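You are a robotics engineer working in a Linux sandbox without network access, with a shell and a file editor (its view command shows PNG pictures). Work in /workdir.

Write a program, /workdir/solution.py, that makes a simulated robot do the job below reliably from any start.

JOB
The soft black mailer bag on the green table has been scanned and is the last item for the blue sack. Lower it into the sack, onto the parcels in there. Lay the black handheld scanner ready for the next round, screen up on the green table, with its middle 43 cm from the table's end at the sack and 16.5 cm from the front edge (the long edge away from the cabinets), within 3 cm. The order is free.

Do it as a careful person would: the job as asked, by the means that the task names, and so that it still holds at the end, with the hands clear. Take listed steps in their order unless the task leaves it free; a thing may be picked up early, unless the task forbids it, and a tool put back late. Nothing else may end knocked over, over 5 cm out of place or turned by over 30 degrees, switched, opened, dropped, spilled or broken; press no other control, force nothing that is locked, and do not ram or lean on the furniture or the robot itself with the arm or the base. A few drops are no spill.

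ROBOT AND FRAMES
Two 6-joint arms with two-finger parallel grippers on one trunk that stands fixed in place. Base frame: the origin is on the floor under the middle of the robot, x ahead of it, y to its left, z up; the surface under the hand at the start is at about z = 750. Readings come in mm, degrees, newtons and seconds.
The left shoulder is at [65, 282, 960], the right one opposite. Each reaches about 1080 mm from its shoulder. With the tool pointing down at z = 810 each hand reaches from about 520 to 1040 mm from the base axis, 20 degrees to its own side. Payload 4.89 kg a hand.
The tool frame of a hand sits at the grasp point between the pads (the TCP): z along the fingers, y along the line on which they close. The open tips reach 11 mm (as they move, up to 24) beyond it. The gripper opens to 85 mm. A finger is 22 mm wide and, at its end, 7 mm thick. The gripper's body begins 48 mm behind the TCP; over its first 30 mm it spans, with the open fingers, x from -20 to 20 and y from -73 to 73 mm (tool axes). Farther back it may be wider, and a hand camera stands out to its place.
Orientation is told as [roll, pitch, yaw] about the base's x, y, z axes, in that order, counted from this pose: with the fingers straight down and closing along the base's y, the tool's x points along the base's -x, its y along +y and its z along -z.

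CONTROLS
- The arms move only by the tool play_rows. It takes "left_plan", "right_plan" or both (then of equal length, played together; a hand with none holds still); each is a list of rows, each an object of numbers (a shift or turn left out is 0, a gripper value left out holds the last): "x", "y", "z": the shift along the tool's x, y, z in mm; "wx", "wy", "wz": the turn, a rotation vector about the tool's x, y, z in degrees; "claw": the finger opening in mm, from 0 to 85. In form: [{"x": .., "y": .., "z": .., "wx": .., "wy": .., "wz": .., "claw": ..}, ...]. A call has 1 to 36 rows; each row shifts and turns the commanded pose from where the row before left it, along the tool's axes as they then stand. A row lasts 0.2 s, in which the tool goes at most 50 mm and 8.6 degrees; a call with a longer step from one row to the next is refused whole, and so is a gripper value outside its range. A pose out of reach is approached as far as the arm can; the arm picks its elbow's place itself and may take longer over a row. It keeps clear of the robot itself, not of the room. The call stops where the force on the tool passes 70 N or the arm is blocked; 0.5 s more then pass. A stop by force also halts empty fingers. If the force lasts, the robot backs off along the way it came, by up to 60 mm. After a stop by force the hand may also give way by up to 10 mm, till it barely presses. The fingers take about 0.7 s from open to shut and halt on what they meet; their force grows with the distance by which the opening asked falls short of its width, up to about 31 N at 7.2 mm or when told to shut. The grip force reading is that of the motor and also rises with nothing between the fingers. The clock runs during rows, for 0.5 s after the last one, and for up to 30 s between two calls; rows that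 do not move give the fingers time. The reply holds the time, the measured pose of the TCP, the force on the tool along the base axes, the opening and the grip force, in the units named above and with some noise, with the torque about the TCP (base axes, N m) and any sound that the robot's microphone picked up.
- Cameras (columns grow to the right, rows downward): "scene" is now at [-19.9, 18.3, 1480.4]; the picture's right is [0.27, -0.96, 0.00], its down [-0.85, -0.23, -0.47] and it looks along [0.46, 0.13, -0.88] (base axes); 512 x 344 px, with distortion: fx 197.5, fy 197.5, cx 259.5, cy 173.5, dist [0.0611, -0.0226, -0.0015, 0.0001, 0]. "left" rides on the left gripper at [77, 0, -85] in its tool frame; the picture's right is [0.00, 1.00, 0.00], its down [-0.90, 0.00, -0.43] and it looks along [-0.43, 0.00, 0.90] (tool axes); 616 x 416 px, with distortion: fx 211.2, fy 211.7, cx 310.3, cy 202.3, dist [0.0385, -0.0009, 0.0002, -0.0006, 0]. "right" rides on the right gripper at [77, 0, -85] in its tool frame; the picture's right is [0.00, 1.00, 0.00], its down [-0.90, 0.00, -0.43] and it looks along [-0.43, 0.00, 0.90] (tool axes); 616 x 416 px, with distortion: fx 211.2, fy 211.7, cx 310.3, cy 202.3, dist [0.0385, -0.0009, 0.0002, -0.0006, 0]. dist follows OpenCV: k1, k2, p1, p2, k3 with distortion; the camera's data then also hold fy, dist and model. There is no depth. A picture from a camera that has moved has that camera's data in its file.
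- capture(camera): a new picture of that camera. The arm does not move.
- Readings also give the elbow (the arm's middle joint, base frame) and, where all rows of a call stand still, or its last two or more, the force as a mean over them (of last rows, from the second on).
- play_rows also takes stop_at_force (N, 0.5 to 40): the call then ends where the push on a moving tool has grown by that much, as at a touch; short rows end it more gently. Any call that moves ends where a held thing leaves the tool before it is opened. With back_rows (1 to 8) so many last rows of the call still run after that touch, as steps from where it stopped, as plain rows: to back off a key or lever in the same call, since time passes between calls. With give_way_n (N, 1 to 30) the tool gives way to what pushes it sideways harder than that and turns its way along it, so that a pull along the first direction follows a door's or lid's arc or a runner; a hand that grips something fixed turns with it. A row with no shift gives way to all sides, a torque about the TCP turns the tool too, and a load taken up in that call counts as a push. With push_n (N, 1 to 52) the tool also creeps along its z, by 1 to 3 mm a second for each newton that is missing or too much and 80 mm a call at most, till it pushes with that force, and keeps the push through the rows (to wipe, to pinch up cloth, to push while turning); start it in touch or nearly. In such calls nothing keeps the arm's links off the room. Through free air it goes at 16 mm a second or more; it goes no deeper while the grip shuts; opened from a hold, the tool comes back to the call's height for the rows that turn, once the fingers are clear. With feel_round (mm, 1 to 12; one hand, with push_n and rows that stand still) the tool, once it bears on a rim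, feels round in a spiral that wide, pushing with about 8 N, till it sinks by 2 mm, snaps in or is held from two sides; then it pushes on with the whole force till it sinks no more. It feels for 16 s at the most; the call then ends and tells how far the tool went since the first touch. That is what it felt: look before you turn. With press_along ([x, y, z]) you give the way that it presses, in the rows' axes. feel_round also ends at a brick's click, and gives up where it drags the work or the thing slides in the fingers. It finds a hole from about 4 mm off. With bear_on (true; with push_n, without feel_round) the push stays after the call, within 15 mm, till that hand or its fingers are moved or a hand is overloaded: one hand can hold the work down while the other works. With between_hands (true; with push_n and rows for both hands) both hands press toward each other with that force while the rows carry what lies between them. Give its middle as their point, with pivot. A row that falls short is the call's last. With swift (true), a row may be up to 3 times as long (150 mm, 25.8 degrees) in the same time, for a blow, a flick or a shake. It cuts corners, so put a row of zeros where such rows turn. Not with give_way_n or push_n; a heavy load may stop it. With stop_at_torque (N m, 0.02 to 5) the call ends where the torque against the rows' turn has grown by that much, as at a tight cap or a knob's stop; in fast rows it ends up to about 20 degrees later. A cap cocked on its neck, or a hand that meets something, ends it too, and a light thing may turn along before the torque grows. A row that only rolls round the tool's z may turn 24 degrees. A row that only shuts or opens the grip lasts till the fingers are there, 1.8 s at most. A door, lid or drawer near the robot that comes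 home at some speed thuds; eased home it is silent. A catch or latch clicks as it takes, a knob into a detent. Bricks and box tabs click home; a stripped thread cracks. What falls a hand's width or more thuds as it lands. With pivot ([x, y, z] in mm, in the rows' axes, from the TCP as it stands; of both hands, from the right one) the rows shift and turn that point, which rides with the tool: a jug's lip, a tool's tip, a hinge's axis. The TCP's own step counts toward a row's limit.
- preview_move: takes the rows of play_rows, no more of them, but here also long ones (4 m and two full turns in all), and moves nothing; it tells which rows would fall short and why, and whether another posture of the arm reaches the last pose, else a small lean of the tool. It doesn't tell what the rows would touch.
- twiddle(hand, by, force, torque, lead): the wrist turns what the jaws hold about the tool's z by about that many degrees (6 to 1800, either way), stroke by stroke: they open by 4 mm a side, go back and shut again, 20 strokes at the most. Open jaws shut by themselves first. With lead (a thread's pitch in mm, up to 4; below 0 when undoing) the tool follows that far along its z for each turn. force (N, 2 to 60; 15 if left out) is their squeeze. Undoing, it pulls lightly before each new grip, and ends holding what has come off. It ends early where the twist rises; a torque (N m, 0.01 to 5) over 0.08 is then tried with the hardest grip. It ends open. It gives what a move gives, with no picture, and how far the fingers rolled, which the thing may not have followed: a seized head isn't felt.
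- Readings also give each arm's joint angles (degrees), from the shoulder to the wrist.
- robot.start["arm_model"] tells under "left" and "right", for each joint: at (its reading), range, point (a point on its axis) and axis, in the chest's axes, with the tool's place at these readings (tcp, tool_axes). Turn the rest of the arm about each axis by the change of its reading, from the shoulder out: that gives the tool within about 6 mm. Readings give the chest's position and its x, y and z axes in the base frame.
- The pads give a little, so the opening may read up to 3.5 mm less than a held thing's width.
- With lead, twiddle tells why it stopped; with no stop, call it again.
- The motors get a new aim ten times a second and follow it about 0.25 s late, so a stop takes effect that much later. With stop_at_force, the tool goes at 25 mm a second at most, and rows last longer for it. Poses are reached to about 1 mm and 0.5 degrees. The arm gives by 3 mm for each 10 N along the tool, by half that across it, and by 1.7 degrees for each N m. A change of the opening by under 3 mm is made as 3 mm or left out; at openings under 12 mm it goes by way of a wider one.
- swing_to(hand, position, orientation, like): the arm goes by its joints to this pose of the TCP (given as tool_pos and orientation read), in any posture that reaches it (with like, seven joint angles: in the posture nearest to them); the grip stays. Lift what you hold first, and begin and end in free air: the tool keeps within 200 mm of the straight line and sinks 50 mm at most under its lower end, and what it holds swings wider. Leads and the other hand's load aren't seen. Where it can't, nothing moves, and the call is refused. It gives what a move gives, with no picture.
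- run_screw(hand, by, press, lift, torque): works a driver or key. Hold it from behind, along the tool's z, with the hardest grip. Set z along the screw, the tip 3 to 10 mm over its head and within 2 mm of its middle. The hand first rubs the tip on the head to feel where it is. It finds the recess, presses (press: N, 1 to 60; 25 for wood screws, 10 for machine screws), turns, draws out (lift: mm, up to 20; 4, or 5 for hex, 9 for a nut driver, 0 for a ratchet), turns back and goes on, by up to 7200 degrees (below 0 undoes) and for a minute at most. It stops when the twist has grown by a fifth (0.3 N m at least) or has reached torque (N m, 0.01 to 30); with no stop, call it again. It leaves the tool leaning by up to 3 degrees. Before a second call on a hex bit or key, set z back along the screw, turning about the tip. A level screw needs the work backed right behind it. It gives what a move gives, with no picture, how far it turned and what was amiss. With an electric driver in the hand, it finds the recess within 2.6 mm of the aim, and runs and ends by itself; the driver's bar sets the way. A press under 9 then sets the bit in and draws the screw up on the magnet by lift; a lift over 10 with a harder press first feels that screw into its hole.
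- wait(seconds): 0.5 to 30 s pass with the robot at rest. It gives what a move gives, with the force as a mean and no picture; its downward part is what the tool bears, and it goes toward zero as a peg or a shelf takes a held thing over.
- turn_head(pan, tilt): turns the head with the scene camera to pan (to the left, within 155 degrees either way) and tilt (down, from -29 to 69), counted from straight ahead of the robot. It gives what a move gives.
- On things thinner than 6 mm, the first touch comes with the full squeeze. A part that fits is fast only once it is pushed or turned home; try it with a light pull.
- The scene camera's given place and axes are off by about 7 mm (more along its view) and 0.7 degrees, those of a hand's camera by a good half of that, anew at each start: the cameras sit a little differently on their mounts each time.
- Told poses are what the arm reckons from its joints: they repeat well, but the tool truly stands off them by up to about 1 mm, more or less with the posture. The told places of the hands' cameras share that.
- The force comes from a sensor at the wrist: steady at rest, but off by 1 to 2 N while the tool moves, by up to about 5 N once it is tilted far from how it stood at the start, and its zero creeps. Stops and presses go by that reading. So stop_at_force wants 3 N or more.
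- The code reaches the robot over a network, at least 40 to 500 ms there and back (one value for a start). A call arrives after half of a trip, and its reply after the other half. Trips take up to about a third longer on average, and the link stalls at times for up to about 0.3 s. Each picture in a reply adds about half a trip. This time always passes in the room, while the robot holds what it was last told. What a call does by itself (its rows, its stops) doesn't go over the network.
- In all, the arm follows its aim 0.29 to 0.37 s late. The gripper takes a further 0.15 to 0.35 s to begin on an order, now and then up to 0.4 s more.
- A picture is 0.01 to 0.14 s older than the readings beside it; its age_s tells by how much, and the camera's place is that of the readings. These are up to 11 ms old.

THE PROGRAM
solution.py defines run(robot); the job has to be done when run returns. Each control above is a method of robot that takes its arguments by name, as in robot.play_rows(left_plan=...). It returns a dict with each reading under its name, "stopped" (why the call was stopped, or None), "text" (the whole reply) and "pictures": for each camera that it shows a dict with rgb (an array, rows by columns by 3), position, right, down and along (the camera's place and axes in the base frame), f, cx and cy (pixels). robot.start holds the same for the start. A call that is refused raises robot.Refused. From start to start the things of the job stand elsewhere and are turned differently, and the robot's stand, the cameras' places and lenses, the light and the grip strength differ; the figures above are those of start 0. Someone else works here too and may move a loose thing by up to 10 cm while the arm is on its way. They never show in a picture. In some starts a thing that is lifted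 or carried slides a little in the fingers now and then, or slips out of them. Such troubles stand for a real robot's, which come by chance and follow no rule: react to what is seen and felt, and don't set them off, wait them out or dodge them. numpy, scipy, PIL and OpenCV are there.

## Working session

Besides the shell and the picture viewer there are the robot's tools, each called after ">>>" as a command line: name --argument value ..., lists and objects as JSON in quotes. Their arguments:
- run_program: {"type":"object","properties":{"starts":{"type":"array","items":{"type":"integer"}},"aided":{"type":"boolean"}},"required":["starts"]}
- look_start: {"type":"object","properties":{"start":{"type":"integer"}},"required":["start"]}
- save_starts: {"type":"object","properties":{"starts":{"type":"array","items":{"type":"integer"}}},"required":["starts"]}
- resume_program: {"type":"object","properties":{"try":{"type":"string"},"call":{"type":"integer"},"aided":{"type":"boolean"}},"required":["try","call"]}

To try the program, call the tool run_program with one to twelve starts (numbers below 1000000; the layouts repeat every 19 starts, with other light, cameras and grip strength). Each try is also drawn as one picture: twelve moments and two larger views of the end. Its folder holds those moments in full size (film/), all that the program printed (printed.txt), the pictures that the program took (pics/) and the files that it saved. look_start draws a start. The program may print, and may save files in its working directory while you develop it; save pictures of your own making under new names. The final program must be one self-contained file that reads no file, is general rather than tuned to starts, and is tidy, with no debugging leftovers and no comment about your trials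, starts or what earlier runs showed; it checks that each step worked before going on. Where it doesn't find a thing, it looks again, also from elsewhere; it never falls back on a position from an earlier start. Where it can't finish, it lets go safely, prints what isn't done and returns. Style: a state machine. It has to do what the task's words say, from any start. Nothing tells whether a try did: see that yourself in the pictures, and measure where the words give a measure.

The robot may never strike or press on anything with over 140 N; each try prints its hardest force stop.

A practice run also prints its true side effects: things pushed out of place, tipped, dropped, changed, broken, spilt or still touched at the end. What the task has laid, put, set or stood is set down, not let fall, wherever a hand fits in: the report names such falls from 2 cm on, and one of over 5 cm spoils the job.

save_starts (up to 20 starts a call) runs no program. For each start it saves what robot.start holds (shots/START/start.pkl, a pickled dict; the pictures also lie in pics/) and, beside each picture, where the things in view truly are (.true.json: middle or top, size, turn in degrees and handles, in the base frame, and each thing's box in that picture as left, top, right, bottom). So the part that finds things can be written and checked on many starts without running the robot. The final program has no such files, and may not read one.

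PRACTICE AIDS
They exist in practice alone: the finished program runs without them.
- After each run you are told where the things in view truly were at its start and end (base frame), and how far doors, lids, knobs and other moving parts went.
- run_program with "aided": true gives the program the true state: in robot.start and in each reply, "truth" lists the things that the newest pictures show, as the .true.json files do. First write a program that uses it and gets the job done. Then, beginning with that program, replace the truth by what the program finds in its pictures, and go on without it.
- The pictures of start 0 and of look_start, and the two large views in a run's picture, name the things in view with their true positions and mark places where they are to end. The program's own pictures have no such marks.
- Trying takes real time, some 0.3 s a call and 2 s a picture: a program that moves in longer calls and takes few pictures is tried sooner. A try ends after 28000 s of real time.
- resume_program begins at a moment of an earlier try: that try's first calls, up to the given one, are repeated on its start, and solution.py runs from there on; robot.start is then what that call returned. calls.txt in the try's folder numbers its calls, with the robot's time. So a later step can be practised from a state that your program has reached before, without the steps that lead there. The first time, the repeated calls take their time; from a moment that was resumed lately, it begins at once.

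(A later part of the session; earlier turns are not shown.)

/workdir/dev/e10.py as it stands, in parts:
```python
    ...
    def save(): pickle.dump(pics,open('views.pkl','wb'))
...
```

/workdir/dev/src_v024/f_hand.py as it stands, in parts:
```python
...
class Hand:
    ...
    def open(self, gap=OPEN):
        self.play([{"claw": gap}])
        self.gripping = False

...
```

>>> run_program --starts '[10,12,14,13,17,15,0,16,29,31,33,18]' --aided true

```text
start 10: the program ran to its end; ended at 100 s after 57 calls; force stops 0; side effects: none; picture: runs/054_start10/film.png
truly, at the start (base frame, mm): black mailer bag middle [569.0, -71.0, 874.0]; blue sack middle [865.0, 426.0, 321.0]; handheld scanner middle [884.0, -196.0, 760.0], turned -37.0 degrees; green table top [727.0, -549.0, 750.0], turned -94.0 degrees; held parcel middle [570.0, -80.0, 804.0], turned -90.0 degrees; front scan key middle [849.0, -244.0, 770.0], slid to -0.0 (shut 0.0, open 1.0); left scan key middle [861.0, -164.0, 760.0], slid to -0.0 (shut 0.0, open 1.0)
truly, at the end (base frame, mm): black mailer bag middle [766.0, 447.0, 255.0]; blue sack middle [864.0, 426.0, 320.0]; handheld scanner middle [884.0, -196.0, 760.0], turned -37.0 degrees; green table top [727.0, -549.0, 750.0], turned -94.0 degrees; held parcel middle [570.0, -80.0, 804.0], turned -90.0 degrees; front scan key middle [849.0, -244.0, 770.0], slid to -0.0 (shut 0.0, open 1.0)
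truly, parts that move: front scan key slides from 0 (shut) to 1 (open) mm: -0 at the start, -0 to -0 on the way, -0 at the end; left scan key slides from 0 (shut) to 1 (open) mm: -0 at the start, -0 to -0 on the way, -0 at the end; left cabinet left door turns from 0 (shut) to 100 (open) degrees: 4.6 at the start, 4.6 to 4.6 on the way, 4.6 at the end
skew 7.0 bed [741. 489. 243.] z454 g22 | | z347 g22 722,490,280| o 716,497,255| 716,497,255| 716,497,255|
Done.

start 12: the program ran to its end; ended at 93 s after 57 calls; force stops 0; side effects: none; picture: runs/054_start12/film.png
truly, at the start (base frame, mm): black mailer bag middle [569.0, -71.0, 874.0]; blue sack middle [865.0, 426.0, 321.0]; handheld scanner middle [1028.0, -10.0, 760.0], turned -37.0 degrees; green table top [727.0, -549.0, 750.0], turned -94.0 degrees; held parcel middle [570.0, -80.0, 804.0], turned -90.0 degrees
truly, at the end (base frame, mm): black mailer bag middle [761.0, 398.0, 253.0]; blue sack middle [864.0, 426.0, 320.0]; handheld scanner middle [1028.0, -10.0, 760.0], turned -37.0 degrees; green table top [727.0, -549.0, 750.0], turned -94.0 degrees; held parcel middle [570.0, -80.0, 804.0], turned -90.0 degrees
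truly, parts that move: left cabinet left door turns from 0 (shut) to 100 (open) degrees: 4.6 at the start, 4.6 to 4.6 on the way, 4.6 at the end; left scan key slides from 0 (shut) to 1 (open) mm: -0 at the start, -0 to -0 on the way, -0 at the end; front scan key slides from 0 (shut) to 1 (open) mm: -0 at the start, -0 to -0 on the way, -0 at the end
skew 7.0 bed [738. 475. 227.] z448 g22 | | z340 g22 718,471,277| o 710,468,270| 711,448,253| 711,448,253|
Done.

start 14: the program ran to its end; ended at 85 s after 55 calls; force stops 0; side effects: none; picture: runs/054_start14/film.png
truly, at the start (base frame, mm): black mailer bag middle [569.0, 29.0, 874.0]; blue sack middle [865.0, 526.0, 321.0]; handheld scanner middle [833.0, -132.0, 760.0], turned -37.0 degrees; green table top [727.0, -449.0, 750.0], turned -94.0 degrees; held parcel middle [570.0, 20.0, 804.0], turned -90.0 degrees; front scan key middle [798.0, -180.0, 770.0], slid to -0.0 (shut 0.0, open 1.0); left scan key middle [810.0, -100.0, 760.0], slid to -0.0 (shut 0.0, open 1.0)
truly, at the end (base frame, mm): black mailer bag middle [762.0, 532.0, 254.0]; blue sack middle [864.0, 526.0, 320.0]; handheld scanner middle [833.0, -132.0, 760.0], turned -37.0 degrees; green table top [727.0, -449.0, 750.0], turned -94.0 degrees; held parcel middle [570.0, 20.0, 804.0], turned -90.0 degrees; front scan key middle [798.0, -180.0, 770.0], slid to -0.0 (shut 0.0, open 1.0)
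truly, parts that move: front scan key slides from 0 (shut) to 1 (open) mm: -0 at the start, -0 to -0 on the way, -0 at the end; left scan key slides from 0 (shut) to 1 (open) mm: -0 at the start, -0 to -0 on the way, -0 at the end; left cabinet left door turns from 0 (shut) to 100 (open) degrees: 4.6 at the start, 4.6 to 4.6 on the way, 4.6 at the end
skew 13.0 bed [736. 481. 244.] z452 g22 | | z345 g22 718,480,278| o 712,482,254| 712,482,254| 712,482,254|
Done.

start 13: the program ran to its end; ended at 85 s after 54 calls; force stops 0; side effects: none; picture: runs/054_start13/film.png
truly, at the start (base frame, mm): black mailer bag middle [519.0, -71.0, 874.0]; blue sack middle [815.0, 426.0, 321.0]; handheld scanner middle [840.0, -82.0, 760.0], turned -37.0 degrees; green table top [677.0, -549.0, 750.0], turned -94.0 degrees; held parcel middle [520.0, -80.0, 804.0], turned -90.0 degrees; front scan key middle [805.0, -130.0, 770.0], slid to -0.0 (shut 0.0, open 1.0); left scan key middle [817.0, -50.0, 760.0], slid to -0.0 (shut 0.0, open 1.0)
truly, at the end (base frame, mm): black mailer bag middle [717.0, 440.0, 255.0]; blue sack middle [814.0, 426.0, 321.0]; handheld scanner middle [840.0, -82.0, 760.0], turned -37.0 degrees; green table top [677.0, -549.0, 750.0], turned -94.0 degrees; held parcel middle [520.0, -80.0, 804.0], turned -90.0 degrees
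truly, parts that move: front scan key slides from 0 (shut) to 1 (open) mm: -0 at the start, -0 to -0 on the way, -0 at the end; left scan key slides from 0 (shut) to 1 (open) mm: -0 at the start, -0 to -0 on the way, -0 at the end; left cabinet left door turns from 0 (shut) to 100 (open) degrees: 4.6 at the start, 4.6 to 4.6 on the way, 4.6 at the end
skew 16.0 bed [737. 485. 238.] z447 g22 | | z339 g22 720,486,276| o 717,490,255| 717,490,255| 717,490,255|
Done.

start 17: the program ran to its end; ended at 85 s after 54 calls; force stops 0; side effects: none; picture: runs/054_start17/film.png
truly, at the start (base frame, mm): black mailer bag middle [469.0, -71.0, 874.0]; blue sack middle [765.0, 426.0, 321.0]; handheld scanner middle [860.0, 13.0, 760.0], turned -37.0 degrees; green table top [627.0, -549.0, 750.0], turned -94.0 degrees; held parcel middle [470.0, -80.0, 804.0], turned -90.0 degrees; front scan key middle [825.0, -35.0, 770.0], slid to -0.0 (shut 0.0, open 1.0); left scan key middle [837.0, 45.0, 760.0], slid to -0.0 (shut 0.0, open 1.0)
truly, at the end (base frame, mm): black mailer bag middle [660.0, 453.0, 253.0]; blue sack middle [765.0, 426.0, 321.0]; handheld scanner middle [860.0, 13.0, 760.0], turned -37.0 degrees; green table top [627.0, -549.0, 750.0], turned -94.0 degrees; held parcel middle [470.0, -80.0, 804.0], turned -90.0 degrees
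truly, parts that move: front scan key slides from 0 (shut) to 1 (open) mm: -0 at the start, -0 to -0 on the way, -0 at the end; left scan key slides from 0 (shut) to 1 (open) mm: -0 at the start, -0 to -0 on the way, -0 at the end; left cabinet left door turns from 0 (shut) to 100 (open) degrees: 4.6 at the start, 4.6 to 4.6 on the way, 4.6 at the end
skew 16.0 bed [729. 490. 239.] z446 g23 | | z338 g23 714,491,276| o 710,503,253| 710,503,253| 710,503,253|
Done.

start 15: the program ran to its end; ended at 156 s after 120 calls; force stops 0; side effects: none; picture: runs/054_start15/film.png
truly, at the start (base frame, mm): black mailer bag middle [519.0, 29.0, 874.0]; blue sack middle [815.0, 526.0, 321.0]; handheld scanner middle [836.0, -134.0, 760.0], turned -37.0 degrees; green table top [677.0, -449.0, 750.0], turned -94.0 degrees; front scan key middle [801.0, -182.0, 770.0], slid to -0.0 (shut 0.0, open 1.0); held parcel middle [520.0, 20.0, 804.0], turned -90.0 degrees; tall parcel middle [891.0, -372.0, 843.0], turned -45.0 degrees; long parcel middle [711.0, -483.0, 787.0], turned -52.0 degrees
truly, at the end (base frame, mm): black mailer bag middle [644.0, 423.0, 283.0]; blue sack middle [803.0, 522.0, 316.0]; handheld scanner middle [836.0, -134.0, 760.0], turned -37.0 degrees; green table top [677.0, -449.0, 750.0], turned -94.0 degrees; long parcel middle [711.0, -483.0, 787.0], turned -52.0 degrees; big parcel middle [708.0, -688.0, 988.0], turned -66.0 degrees; tall parcel middle [891.0, -372.0, 843.0], turned -45.0 degrees; front scan key middle [801.0, -182.0, 770.0], slid to -0.0 (shut 0.0, open 1.0)
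truly, parts that move: front scan key slides from 0 (shut) to 1 (open) mm: -0 at the start, -0 to -0 on the way, -0 at the end; left cabinet left door turns from 0 (shut) to 100 (open) degrees: 4.6 at the start, 4.6 to 4.6 on the way, 4.6 at the end; left scan key slides from 0 (shut) to 1 (open) mm: -0 at the start, -0 to -0 on the way, -0 at the end
skew 16.0 bed [726. 481. 244.] z440 g24 | | z332 g24 707,479,273| o 700,475,264| 700,457,292| 749,376,366|
Not done: the mailer is not on the parcels in the sack

start 0: the program ran to its end; ended at 86 s after 54 calls; force stops 0; side effects: none; picture: runs/054_start0/film.png
truly, at the start (base frame, mm): black mailer bag middle [519.0, -21.0, 874.0]; blue sack middle [815.0, 476.0, 321.0]; handheld scanner middle [886.0, 7.0, 760.0], turned -37.0 degrees; green table top [677.0, -499.0, 750.0], turned -94.0 degrees; held parcel middle [520.0, -30.0, 804.0], turned -90.0 degrees; tall parcel middle [891.0, -422.0, 843.0], turned -45.0 degrees; long parcel middle [711.0, -533.0, 787.0], turned -52.0 degrees; front scan key middle [851.0, -41.0, 770.0], slid to -0.0 (shut 0.0, open 1.0); left scan key middle [863.0, 39.0, 760.0], slid to -0.0 (shut 0.0, open 1.0); orange-taped parcel middle [1001.0, -211.0, 765.0], turned -87.0 degrees
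truly, at the end (base frame, mm): black mailer bag middle [687.0, 469.0, 246.0]; blue sack middle [815.0, 476.0, 321.0]; handheld scanner middle [886.0, 7.0, 760.0], turned -37.0 degrees; green table top [677.0, -499.0, 750.0], turned -94.0 degrees; held parcel middle [520.0, -30.0, 804.0], turned -90.0 degrees
truly, parts that move: front scan key slides from 0 (shut) to 1 (open) mm: -0 at the start, -0 to -0 on the way, -0 at the end; left scan key slides from 0 (shut) to 1 (open) mm: -0 at the start, -0 to -0 on the way, -0 at the end; left cabinet left door turns from 0 (shut) to 100 (open) degrees: 4.6 at the start, 4.6 to 4.6 on the way, 4.6 at the end
skew 16.0 bed [725. 474. 245.] z453 g22 | | z345 g22 692,471,274| o 687,469,246| 687,469,246| 687,469,246|
Done.

start 16: the program ran to its end; ended at 85 s after 54 calls; force stops 0; side effects: none; picture: runs/054_start16/film.png
truly, at the start (base frame, mm): black mailer bag middle [519.0, 29.0, 874.0]; blue sack middle [815.0, 526.0, 321.0]; handheld scanner middle [802.0, 147.0, 760.0], turned -37.0 degrees; green table top [677.0, -449.0, 750.0], turned -94.0 degrees; held parcel middle [520.0, 20.0, 804.0], turned -90.0 degrees; front scan key middle [767.0, 99.0, 770.0], slid to -0.0 (shut 0.0, open 1.0); left scan key middle [779.0, 179.0, 760.0], slid to -0.0 (shut 0.0, open 1.0)
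truly, at the end (base frame, mm): black mailer bag middle [702.0, 534.0, 251.0]; blue sack middle [815.0, 526.0, 321.0]; handheld scanner middle [802.0, 147.0, 760.0], turned -37.0 degrees; green table top [677.0, -449.0, 750.0], turned -94.0 degrees; held parcel middle [520.0, 20.0, 804.0], turned -90.0 degrees
truly, parts that move: front scan key slides from 0 (shut) to 1 (open) mm: -0 at the start, -0 to -0 on the way, -0 at the end; left scan key slides from 0 (shut) to 1 (open) mm: -0 at the start, -0 to -0 on the way, -0 at the end; left cabinet left door turns from 0 (shut) to 100 (open) degrees: 4.6 at the start, 4.6 to 4.6 on the way, 4.6 at the end
skew 16.0 bed [739. 487. 250.] z458 g21 | | z350 g21 706,484,278| o 702,484,251| 702,484,251| 702,484,251|
Done.

start 29: the program ran to its end; ended at 89 s after 55 calls; force stops 0; side effects: none; picture: runs/054_start29/film.png
truly, at the start (base frame, mm): black mailer bag middle [569.0, -71.0, 874.0]; blue sack middle [865.0, 426.0, 321.0]; handheld scanner middle [884.0, -196.0, 760.0], turned -37.0 degrees; green table top [727.0, -549.0, 750.0], turned -94.0 degrees; held parcel middle [570.0, -80.0, 804.0], turned -90.0 degrees; front scan key middle [849.0, -244.0, 770.0], slid to -0.0 (shut 0.0, open 1.0); left scan key middle [861.0, -164.0, 760.0], slid to -0.0 (shut 0.0, open 1.0); tall parcel middle [941.0, -472.0, 843.0], turned -45.0 degrees; long parcel middle [761.0, -583.0, 787.0], turned -52.0 degrees
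truly, at the end (base frame, mm): black mailer bag middle [745.0, 430.0, 248.0]; blue sack middle [864.0, 426.0, 321.0]; handheld scanner middle [884.0, -196.0, 760.0], turned -37.0 degrees; green table top [727.0, -549.0, 750.0], turned -94.0 degrees; held parcel middle [570.0, -80.0, 804.0], turned -90.0 degrees; front scan key middle [849.0, -244.0, 770.0], slid to -0.0 (shut 0.0, open 1.0)
truly, parts that move: front scan key slides from 0 (shut) to 1 (open) mm: -0 at the start, -0 to -0 on the way, -0 at the end; left scan key slides from 0 (shut) to 1 (open) mm: -0 at the start, -0 to -0 on the way, -0 at the end; left cabinet left door turns from 0 (shut) to 100 (open) degrees: 4.6 at the start, 4.6 to 4.6 on the way, 4.6 at the end
skew 13.0 bed [729. 480. 246.] z449 g22 | | z342 g21 701,478,274| o 695,480,248| 695,480,248| 695,480,248|
Done.

start 31: the program ran to its end; ended at 91 s after 56 calls; force stops 0; side effects: none; picture: runs/054_start31/film.png
truly, at the start (base frame, mm): black mailer bag middle [569.0, -71.0, 874.0]; blue sack middle [865.0, 426.0, 321.0]; handheld scanner middle [1028.0, -10.0, 760.0], turned -37.0 degrees; green table top [727.0, -549.0, 750.0], turned -94.0 degrees; held parcel middle [570.0, -80.0, 804.0], turned -90.0 degrees
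truly, at the end (base frame, mm): black mailer bag middle [759.0, 409.0, 253.0]; blue sack middle [864.0, 426.0, 320.0]; handheld scanner middle [1028.0, -10.0, 760.0], turned -37.0 degrees; green table top [727.0, -549.0, 750.0], turned -94.0 degrees; held parcel middle [570.0, -80.0, 804.0], turned -90.0 degrees
truly, parts that move: left scan key slides from 0 (shut) to 1 (open) mm: -0 at the start, -0 to -0 on the way, -0 at the end; left cabinet left door turns from 0 (shut) to 100 (open) degrees: 4.6 at the start, 4.6 to 4.6 on the way, 4.6 at the end; front scan key slides from 0 (shut) to 1 (open) mm: -0 at the start, -0 to -0 on the way, -0 at the end
skew 10.0 bed [731. 479. 246.] z445 g24 | | z338 g24 714,479,276| o 707,472,268| 709,459,253| 709,459,253|
Done.

start 33: the program ran to its end; ended at 103 s after 55 calls; force stops 0; side effects: none; picture: runs/054_start33/film.png
truly, at the start (base frame, mm): black mailer bag middle [569.0, 29.0, 874.0]; blue sack middle [865.0, 526.0, 321.0]; handheld scanner middle [833.0, -132.0, 760.0], turned -37.0 degrees; green table top [727.0, -449.0, 750.0], turned -94.0 degrees; held parcel middle [570.0, 20.0, 804.0], turned -90.0 degrees; front scan key middle [798.0, -180.0, 770.0], slid to -0.0 (shut 0.0, open 1.0); left scan key middle [810.0, -100.0, 760.0], slid to -0.0 (shut 0.0, open 1.0)
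truly, at the end (base frame, mm): black mailer bag middle [763.0, 530.0, 254.0]; blue sack middle [864.0, 526.0, 320.0]; handheld scanner middle [833.0, -132.0, 760.0], turned -37.0 degrees; green table top [727.0, -449.0, 750.0], turned -94.0 degrees; held parcel middle [570.0, 20.0, 804.0], turned -90.0 degrees; front scan key middle [798.0, -180.0, 770.0], slid to -0.0 (shut 0.0, open 1.0)
truly, parts that move: front scan key slides from 0 (shut) to 1 (open) mm: -0 at the start, -0 to -0 on the way, -0 at the end; left scan key slides from 0 (shut) to 1 (open) mm: -0 at the start, -0 to -0 on the way, -0 at the end; left cabinet left door turns from 0 (shut) to 100 (open) degrees: 4.6 at the start, 4.6 to 4.6 on the way, 4.6 at the end
skew 13.0 bed [732. 474. 238.] z445 g22 | | z338 g22 716,475,275| o 713,480,254| 713,480,254| 713,480,254|
Done.

start 18: the program ran to its end; ended at 82 s after 54 calls; force stops 0; side effects: none; picture: runs/054_start18/film.png
truly, at the start (base frame, mm): black mailer bag middle [469.0, -71.0, 874.0]; blue sack middle [765.0, 426.0, 321.0]; handheld scanner middle [731.0, 30.0, 760.0], turned -37.0 degrees; green table top [627.0, -549.0, 750.0], turned -94.0 degrees; held parcel middle [470.0, -80.0, 804.0], turned -90.0 degrees; front scan key middle [696.0, -18.0, 770.0], slid to -0.0 (shut 0.0, open 1.0); left scan key middle [708.0, 62.0, 760.0], slid to -0.0 (shut 0.0, open 1.0)
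truly, at the end (base frame, mm): black mailer bag middle [657.0, 441.0, 252.0]; blue sack middle [764.0, 426.0, 321.0]; handheld scanner middle [731.0, 30.0, 760.0], turned -37.0 degrees; green table top [627.0, -549.0, 750.0], turned -94.0 degrees; held parcel middle [470.0, -80.0, 804.0], turned -90.0 degrees
truly, parts that move: front scan key slides from 0 (shut) to 1 (open) mm: -0 at the start, -0 to -0 on the way, -0 at the end; left scan key slides from 0 (shut) to 1 (open) mm: -0 at the start, -0 to -0 on the way, -0 at the end; left cabinet left door turns from 0 (shut) to 100 (open) degrees: 4.6 at the start, 4.6 to 4.6 on the way, 4.6 at the end
skew 16.0 bed [737. 480. 236.] z458 g21 | | z350 g21 716,481,279| o 707,491,252| 707,491,252| 707,491,252|
Done.
```

```bash
cd /workdir && sed -n 38,54p runs/054_start15/calls.txt | tr '\n' ';'; python3 - <<'EOF'
from PIL import Image
import glob,numpy as np
rows=[]
for s in (15,31,16):
    fs=sorted(glob.glob(f'/workdir/runs/054_start{s}/pics/*_left.png'))[8:12]
    print(fs)
    rows.append(np.hstack([np.array(Image.open(f).convert('RGB').crop((175,160,355,310)).resize((396,330),Image.BICUBIC)) for f in fs]))
a=np.vstack(rows).astype(float); a=255*np.clip(a/190,0,1)**0.55
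Image.fromarray(a.astype(np.uint8)).save('/workdir/dev/tmp.png')
EOF
```

```text
38 63.1 s play_rows;39 66.7 s play_rows;40 70.2 s play_rows;41 72.3 s play_rows;42 75.1 s play_rows;43 75.3 s capture;44 77.8 s play_rows;45 78.0 s capture;46 80.5 s play_rows;47 80.7 s capture;48 83.2 s play_rows;49 83.3 s capture;50 84.8 s play_rows;51 85.0 s capture;52 87.2 s play_rows;53 87.3 s capture;54 89.7 s play_rows;['/workdir/runs/054_start15/pics/053_left.png', '/workdir/runs/054_start15/pics/056_left.png', '/workdir/runs/054_start15/pics/059_left.png', '/workdir/runs/054_start15/pics/061_left.png']
['/workdir/runs/054_start31/pics/056_left.png', '/workdir/runs/054_start31/pics/059_left.png', '/workdir/runs/054_start31/pics/061_left.png', '/workdir/runs/054_start31/pics/064_left.png']
['/workdir/runs/054_start16/pics/053_left.png', '/workdir/runs/054_start16/pics/056_left.png', '/workdir/runs/054_start16/pics/058_left.png', '/workdir/runs/054_start16/pics/061_left.png']
```

View /workdir/dev/tmp.png

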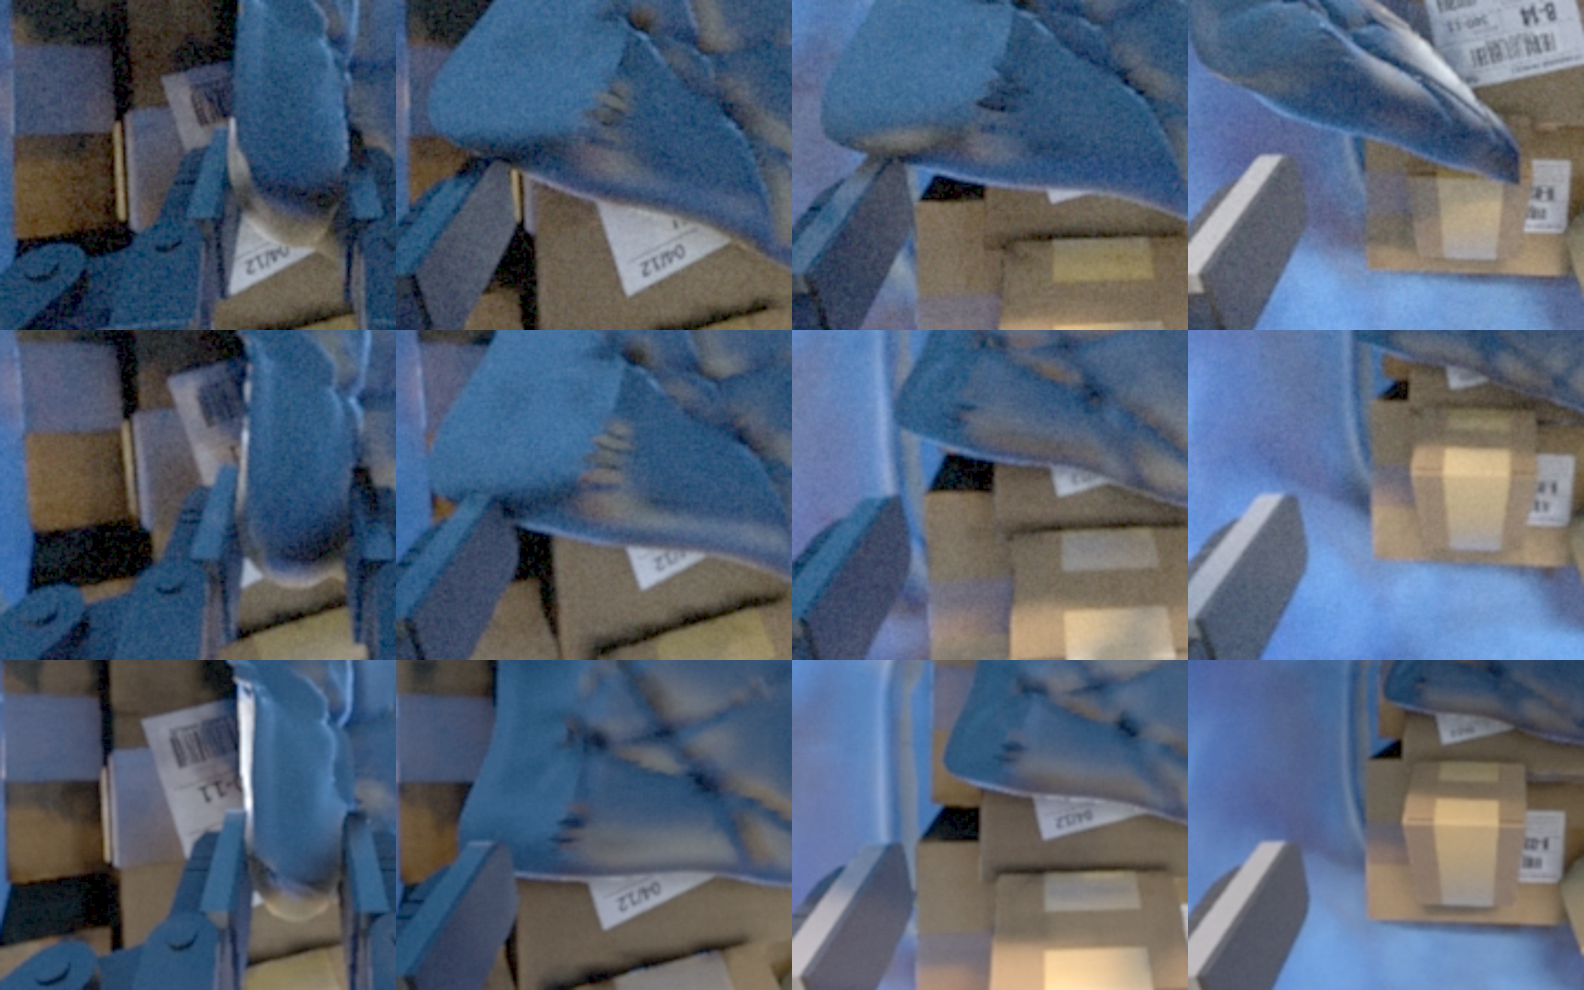

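```bash
cd /workdir && ls src dev | head -120 && wc -l src/*.py
```

```text
dev:
beds.pkl
beds2.pkl
cam.py
data.py
e1.py
e10.py
e11.py
e12.py
e13.py
e14.py
e15.py
e16.py
e17.py
e18.py
e19.py
e2.py
e20.py
e21.py
e22.py
e23.py
e24.py
e25.py
e26.py
e27.py
e28.py
e3.py
e4.py
e5.py
e6.py
e7.py
e8.py
e9.py
kin.py
lib.py
mk.sh
mk2.sh
mont.py
sack_sheet.png
score.py
search.py
sheet_sack.py
solution_026.py
solution_033.py
solution_049.py
src_v024
t_bed.py
t_bed2.py
t_clear.py
t_col.py
t_far.py
t_laid.py
t_mailer.py
t_moved.py
t_pad.py
t_reach.py
t_route.py
t_sack.py
t_scan.py
t_shape.py
t_skew.py
t_skew2.py
t_skew3.py
t_stay.py
t_stayed.py
t_table.py
t_table2.py
t_tilt.py
tmp.png
views.py
wrap.py

src:
a_head.py
b_table.py
c_mailer.py
d_sack.py
e_scanner.py
f_hand.py
g_job.py
  216 src/a_head.py
   68 src/b_table.py
   82 src/c_mailer.py
   75 src/d_sack.py
   70 src/e_scanner.py
  112 src/f_hand.py
  261 src/g_job.py
  884 total
```

```bash
cd /workdir && cat src/0*.py src/1*.py 2>/dev/null | head -700
```

```text
(no output)
```

```bash
cd /workdir && cat src/a_head.py src/b_table.py src/c_mailer.py
```

```text
"""Lower the mailer bag into the sack, then lay the scanner at its place on the table.

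Lengths are in mm and angles in degrees, in the base frame unless said otherwise.
"""
import itertools
from collections import Counter
from contextlib import suppress

import cv2
import numpy as np
from scipy import ndimage
from scipy.optimize import least_squares
from scipy.spatial.transform import Rotation

UP = np.array([0.0, 0.0, 1.0])

# The work place. The heights of the sack's rim and of the parcels in it are rough: they only aim the cameras.
TABLE_Z, SACK_Z, PILE_Z = 750.0, 540.0, 230.0
GOAL_FROM_END, GOAL_FROM_FRONT, GOAL_TOLERANCE = 430.0, 165.0, 10.0

# The things: length, width and thickness. The mailer's seam droops, and its faces bulge beyond it.
MAILER = np.array([192.0, 152.0, 33.0])
MAILER_SEAM, SEAM_DROOP, BULGE = np.array([215.0, 150.0, 0.0]), 4.0, 4.0
SCANNER = np.array([160.0, 80.0, 21.0])
SCREEN, SCREEN_OFFSET, KEY_OFFSET = np.array([102.0, 59.5]), 3.0, 58.0

# Handling the mailer: how deep and thick the pinch is, and the height that a level hand needs.
# The pinch is shallow, so that the bent corner slides out freely when the fingers open.
MAILER_BITE, MAILER_GAP, PINCH_ROOM = 9.0, 26.0, 90.0
# It is laid along LAY_YAW and comes to lie askew, one corner far to the right, so the hand keeps to the left.
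LAY_YAW, LAY_LEFT = 92.0, 6.0
SKEWS = (16, 13, 10, 7)
OVER_PILE = np.array([[-97.0, -78.0, 470.0], [-97.0, 42.0, 470.0], [-37.0, -18.0, 470.0]])

# Handling the scanner. The stages of the approach are told from the grip, in the tool frame.
SCANNER_GAP, SCANNER_GRIP_Z, SCANNER_GRIP_BEHIND = 70.0, TABLE_Z + 20, 25.0
APPROACH = ((-20, 0, -130), (0, 0, -55), (0, 0, -25))
LEANS, MOST_CARRY_LEAN = (0, 8, 16, 25, 35, 45), 20
CARRY_HEIGHT, CARRY_ROOM = 30.0, 60.0

# The robot.
MOST_VISITS = 15
OPEN, CLEAR_Z = 85.0, 1000.0
SHOULDER = {"left": np.array([65.0, 282.0, 960.0]), "right": np.array([65.0, -282.0, 960.0])}
PARK = {"left": np.array([620.0, 400.0, 1100.0]), "right": np.array([560.0, -330.0, 1100.0])}
TOOL_DOWN = np.diag([-1.0, 1.0, -1.0])
CAMERA_IN_TOOL = np.array([77.0, 0.0, -85.0])
CAMERA_SHIFTS = np.arange(-14, 14.1, 0.5)
# Boxes (x, y and z range in the tool frame) that cover one half of the open gripper.
GRIPPER_BOXES = (((-12, 12), (41, 52), (-30, 13)),
                 ((-19, 19), (30, 66), (-52, -25)),
                 ((-21, 21), (20, 76), (-88, -40)),
                 ((-39, 39), (0, 42), (-95, -60)))


# ---------------------------------------------------------------- geometry

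def unit(v):
    v = np.asarray(v, float)
    return v / np.linalg.norm(v)


def heading(degrees):
    return np.array([np.cos(np.radians(degrees)), np.sin(np.radians(degrees)), 0.0])


def bearing(v):
    return np.degrees(np.arctan2(v[1], v[0]))


def at_height(point, z):
    return np.array([point[0], point[1], z], float)


def axes_from(z, y):
    """Tool axes (as columns) with the fingers along z, closing as nearly along y as can be."""
    z = unit(z)
    y = unit(y - z * np.dot(y, z))
    return np.column_stack([np.cross(y, z), y, z])


def leaning(way, lean):
    """The way of fingers that point down and lean towards way, and the way square to it that rises."""
    sine, cosine = np.sin(np.radians(lean)), np.cos(np.radians(lean))
    return sine * way - cosine * UP, cosine * way + sine * UP


def axes_of(roll_pitch_yaw):
    return Rotation.from_euler("xyz", roll_pitch_yaw, degrees=True).as_matrix() @ TOOL_DOWN


def grid(centre, half_x, half_y, step, yaw=0.0):
    """Points of a level grid round centre, indexed [along heading(yaw), across it]."""
    a, b = (np.arange(-round(h / step), round(h / step) + 1) * step for h in (half_x, half_y))
    return centre + a[:, None, None] * heading(yaw) + b[None, :, None] * heading(yaw + 90)


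def disc(radius):
    return cv2.getStructuringElement(cv2.MORPH_ELLIPSE, (2 * radius + 1, 2 * radius + 1))


def opened(mask, radius):
    return cv2.morphologyEx(mask.astype(np.uint8), cv2.MORPH_OPEN, disc(radius)) > 0


def closed(mask, radius):
    return cv2.morphologyEx(mask.astype(np.uint8), cv2.MORPH_CLOSE, disc(radius)) > 0


def blobs(mask, least):
    """The connected parts of a mask that have at least so many cells, largest first."""
    labels, _ = ndimage.label(mask)
    sizes = np.bincount(labels.ravel())[1:]
    return [labels == k + 1 for k in np.argsort(-sizes) if sizes[k] >= least]


def rectangle(points):
    """Middle, yaw of the long side, length and width of the least rectangle round level points."""
    middle, (a, b), angle = cv2.minAreaRect(points[:, :2].astype(np.float32))
    return at_height(middle, points[0, 2]), angle if a >= b else angle + 90, max(a, b), min(a, b)


# ---------------------------------------------------------------- pictures

class View:
    """A picture with its camera. Colours are logarithms, so that exposure drops out."""

    def __init__(self, picture, tool=None):
        self.origin = np.array(picture["position"], float)
        self.axes = np.array([picture["right"], picture["down"], picture["along"]], float)
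        self.focal = np.array([picture["f"], picture.get("fy", picture["f"])], float)
        self.centre = np.array([picture["cx"], picture["cy"]], float)
        self.dist = np.array(picture.get("dist", np.zeros(5)), float)
        self.tool = tool
        self.rgb = np.asarray(picture["rgb"], np.float32)
        logs = np.log(cv2.GaussianBlur(self.rgb, (0, 0), 0.8) + 4)
        self.light = logs[..., 1]
        self.yellow = logs[..., 1] - logs[..., 2]
        self.green = logs[..., 1] - logs[..., 0]
        self.seen = ~self.gripper_mask() if tool else np.ones(self.light.shape, bool)
        self.table_colour = self.colour_of_table()

    def project(self, points):
        q = (np.asarray(points, float) - self.origin) @ self.axes.T
        x, y = np.moveaxis(np.clip(q[..., :2] / np.maximum(q[..., 2:], 1e-3), -2.2, 2.2), -1, 0)
        k1, k2, p1, p2, k3 = self.dist
        r2 = x * x + y * y
        bounded = np.minimum(r2, 3.4)
        radial = 1 + bounded * (k1 + bounded * (k2 + bounded * k3))
        u = x * radial + 2 * p1 * x * y + p2 * (r2 + 2 * x * x)
        v = y * radial + p1 * (r2 + 2 * y * y) + 2 * p2 * x * y
        return np.where(q[..., 2:] > 1, np.stack([u, v], -1) * self.focal + self.centre, -999.0)

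    def on_plane(self, pixels, z):
        """Where the rays of these pixels (column, row) meet the level plane at height z."""
        matrix = np.array([[self.focal[0], 0, self.centre[0]], [0, self.focal[1], self.centre[1]], [0, 0, 1]])
        flat = cv2.undistortPoints(np.ascontiguousarray(pixels, float).reshape(-1, 1, 2), matrix, self.dist)[:, 0]
        rays = np.column_stack([flat, np.ones(len(flat))]) @ self.axes
        return self.origin + rays * ((z - self.origin[2]) / np.minimum(rays[:, 2:], -1e-3))

    def sample(self, image, points, outside=0.0):
        """The image's values where these points show."""
        pixels = self.project(points)
        return ndimage.map_coordinates(np.asarray(image, np.float32), [pixels[..., 1], pixels[..., 0]],
                                       order=1, cval=outside)

    def shows(self, mask, points):
        return self.sample(mask, points) > 0.5

    def gripper_mask(self):
        position, axes = self.tool
        mask = np.zeros(self.light.shape, np.uint8)
        for box, side in itertools.product(GRIPPER_BOXES, (1, -1)):
            corners = np.array(list(itertools.product(*box))) * [1, side, 1]
            pixels = self.project(position + corners @ axes.T)
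            cv2.fillConvexPoly(mask, cv2.convexHull(pixels[pixels[:, 0] > -999].astype(np.int32)), 1)
        return cv2.dilate(mask, disc(9)) > 0

    def pad_clarity(self):
        """How clearly the open fingertips' inner edges show at each of CAMERA_SHIFTS beside their told place."""
        position, axes = self.tool
        x, y = np.meshgrid(np.arange(-13.0, 3.0), CAMERA_SHIFTS, indexing="ij")

        def light_at(across):
            return self.sample(self.light, position + np.stack([x, y + across, 0 * x + 11], -1) @ axes.T)

        def edge(across):
            return np.clip(light_at(across - np.sign(across)) - light_at(across + np.sign(across)), 0, None).mean(0)

        return np.max([np.sqrt(edge(half) * edge(-half)) for half in np.arange(39, 46.1, 0.5)], axis=0)

    def colour_of_table(self):
        """Median colour of the greenish pixels on the work surface ahead of the robot."""
        greenish = (self.seen & (self.yellow > 0.08) & (self.yellow < 0.42) & (self.green > -0.05)
                    & (self.green < 0.2) & (self.light > np.log(55)))
        points = grid(np.array([700.0, -150.0, TABLE_Z]), 330, 330, 10)
        points = points[self.shows(greenish, points)]
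        channels = (self.light, self.yellow, self.green)
        if len(points) < 60:
            return [np.median(c[self.seen]) for c in channels]
        return [np.median(self.sample(c, points)) for c in channels]

    def bare(self, slack=0.11):
        """Pixels that have the table top's colour."""
        light, yellow, green = self.table_colour
        return (self.seen & (self.light > light - 0.8) & (self.yellow > yellow - slack)
                & (self.yellow < yellow + 0.17) & (self.green > green - 0.08) & (self.green < green + 0.12))

    def black(self):
        darkness = self.table_colour[0] - self.light
        return (darkness > np.where(self.yellow > 0.4, 1.35, 0.85)) & (self.yellow > -0.35)

    def blue(self):
        return self.seen & (self.yellow < -0.33) & (self.green > 0.25)


# ---------------------------------------------------------------- finding the table

class Table:
    """The table top, told by the corner of its front edge and its end at the sack."""

    def __init__(self, corner, yaw):
        self.corner, self.yaw = corner, yaw
        self.inward, self.lengthwise = heading(yaw), heading(yaw - 90)

    def point(self, from_front, from_end, height=0.0):
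        return self.corner + from_front * self.inward + from_end * self.lengthwise + height * UP

    @property
    def goal(self):
        return self.point(GOAL_FROM_FRONT, GOAL_FROM_END)

    def margin(self, points):
        """How far the points lie inside the front edge and the end."""
        offset = points - self.corner
        return np.minimum(offset @ self.inward, offset @ self.lengthwise)


def edge_maps(view, points, step, gap):
    """How much each point of a grid looks like the table's front edge and like its end.

    The floor before the table is green too, but paler, so the front edge is held to the table's own hue.
    """
    layers = np.array([view.sample(c, points) for c in (0.35 * view.light, view.yellow, view.green)])
    seen, bare = view.shows(view.seen, points), view.sample(view.bare(0.2), points)
    shift, maps = max(1, round(gap / step)), []
    for across, way, paler in ((0, 1, 0.12), (1, -1, 0.26)):
        def inside(a, steps=shift):
            return np.roll(a, -way * steps, across - 2)
        smooth = ndimage.uniform_filter1d(layers, round(30 / step), axis=2 - across)
        jump = inside(smooth) - inside(smooth, -shift)
        jump[1] *= np.where(jump[1] > 0, 1.0, 0.3)
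        contrast = np.linalg.norm(jump, axis=0)
        top = bare * np.clip((smooth[1] - view.table_colour[1] + paler) / 0.06, 0, 1)
        known = inside(seen) & inside(seen, -shift)
        maps.append((contrast / (contrast + 0.1) * inside(top, 2 * shift) * known, known))
    return maps


def fit_table(views, guess, span, step, yaws, gap):
    """The best table corner within span of the guess, and the weaker edge's clarity (0 to 1)."""
    run, best = round(500 / step), (None, 0.0)
    for yaw in yaws:
        middle = guess + 250 * (heading(yaw) - heading(yaw + 90))
        points = grid(middle, span + 265, span + 265, step, yaw)
        maps = np.sum([edge_maps(v, points, step, gap) for v in views], axis=0).astype(float)
        front = ndimage.uniform_filter1d(maps[0], run, axis=2, origin=(run - 1) // 2, mode="constant")
        end = ndimage.uniform_filter1d(maps[1], run, axis=1, origin=-(run // 2), mode="constant")
        front, end = (m[0] / np.maximum(m[1], 0.5) for m in (front, end))
        score = np.sqrt(np.maximum(front * end, 0)) * (np.abs(points - guess).max(axis=-1) <= span)
        cell = np.unravel_index(score.argmax(), score.shape)
        if score[cell] > best[1]:
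            best = Table(points[cell], yaw), score[cell]
    return best


def rough_table(view):
    return fit_table([view], np.array([400.0, 200.0, TABLE_Z]), 300, 6, np.arange(-24, 25, 2), 9)


def exact_table(views, rough):
    return fit_table(views, rough.corner, 60, 2.5, rough.yaw + np.arange(-4, 4.1, 0.5), 5)


# ---------------------------------------------------------------- finding the mailer

class Mailer:
    """The mailer as a pillow: its middle, and its long, short and upward axes as columns."""

    SIGNS = np.array([[1, 1, 0], [-1, 1, 0], [-1, -1, 0], [1, -1, 0]])
    PER_SIDE = 14

    def __init__(self, middle, axes):
        self.middle, self.axes = middle, axes

    def corners(self, size=MAILER):
        return self.middle + (self.SIGNS * size / 2) @ self.axes.T

    def seam(self):
        """Points along the seam that runs round the bag, and the seam's direction at each."""
        corners = self.corners(MAILER_SEAM) - SEAM_DROOP * self.axes[:, 2]
        sides = np.roll(corners, -1, axis=0) - corners
        share = np.linspace(0.12, 0.88, self.PER_SIDE)[:, None]
        return (np.vstack([c + share * s for c, s in zip(corners, sides)]),
                np.repeat(sides, self.PER_SIDE, axis=0))

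    def moved(self, change):
        """Shifted by change[:3] and turned by change[3:], in mm at 100 mm from the middle."""
        return Mailer(self.middle + change[:3], Rotation.from_rotvec(change[3:] / 100).as_matrix() @ self.axes)


class Outline:
    """The black shapes in a view, as each pixel's distance from their border (below 0 inside)."""

    def __init__(self, view):
        self.view = view
        self.mask = opened(ndimage.binary_fill_holes(closed(view.black() & view.seen, 3)), 2)
        self.distance = ndimage.distance_transform_edt(~self.mask) - ndimage.distance_transform_edt(self.mask)
        self.seen = ndimage.binary_erosion(view.seen, iterations=4)

    def misfit(self, mailer):
        """How far (mm) the mailer's contour lies outside the black shape, along its seam."""
        points, along = mailer.seam()
        ray = points - self.view.origin
        outward = np.cross(ray, along)
        slant = (outward / np.linalg.norm(outward, axis=1, keepdims=True)) @ mailer.axes[:, 2]
        mm_per_pixel = ray @ self.view.axes[2] / self.view.focal[0]
        return self.view.sample(self.distance, points) * mm_per_pixel + BULGE * np.maximum(slant, 0)


def guess_mailer(outlines, table):
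    """A level first guess: the height at which the views' black shapes overlap as a mailer would."""
    best, step = (None, 0.6), 5
    for height in range(15, 220, 10):
        points = grid(table.point(350, 300, height), 400, 400, step, table.yaw)
        seen = np.array([o.view.shows(o.view.seen, points) for o in outlines])
        black = np.array([o.view.shows(o.mask, points) for o in outlines])
        agreed = (black.sum(0) >= 2) & (black | ~seen).all(0) & (table.margin(points) > -70)
        for blob in blobs(opened(agreed, 4), 0.4 * MAILER[0] * MAILER[1] / step ** 2):
            middle, yaw, length, width = rectangle(points[blob])
            fill = blob.sum() * step ** 2 / max(length, MAILER_SEAM[0]) / max(width, MAILER_SEAM[1])
            if fill > best[1]:
                best = Mailer(middle, np.column_stack([heading(yaw), heading(yaw + 90), UP])), fill
    return best[0]


def fit_mailer(outlines, mailer):
    """The nearly level pose that fits the outlines best, and the share of the seam that lies on them."""
    for tolerance in (10.0, 5.0):
        seen = [o.view.shows(o.seen, mailer.seam()[0]) for o in outlines]

        def misfits(change):
            return np.concatenate([o.misfit(mailer.moved(change))[s] for o, s in zip(outlines, seen)])

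        def residuals(change):
            return np.r_[tolerance * np.arctan(misfits(change) / tolerance), 3 * change[3:5]]

        def slopes(change):
            return np.column_stack([residuals(change + d) - residuals(change - d) for d in 0.5 * np.eye(6)])

        change = least_squares(residuals, np.zeros(6), slopes, x_scale=10.0, max_nfev=25).x
        close = np.abs(misfits(change)) < 9
        mailer = mailer.moved(change)
    return mailer, close.mean() if len(close) > 24 else 0.0
```

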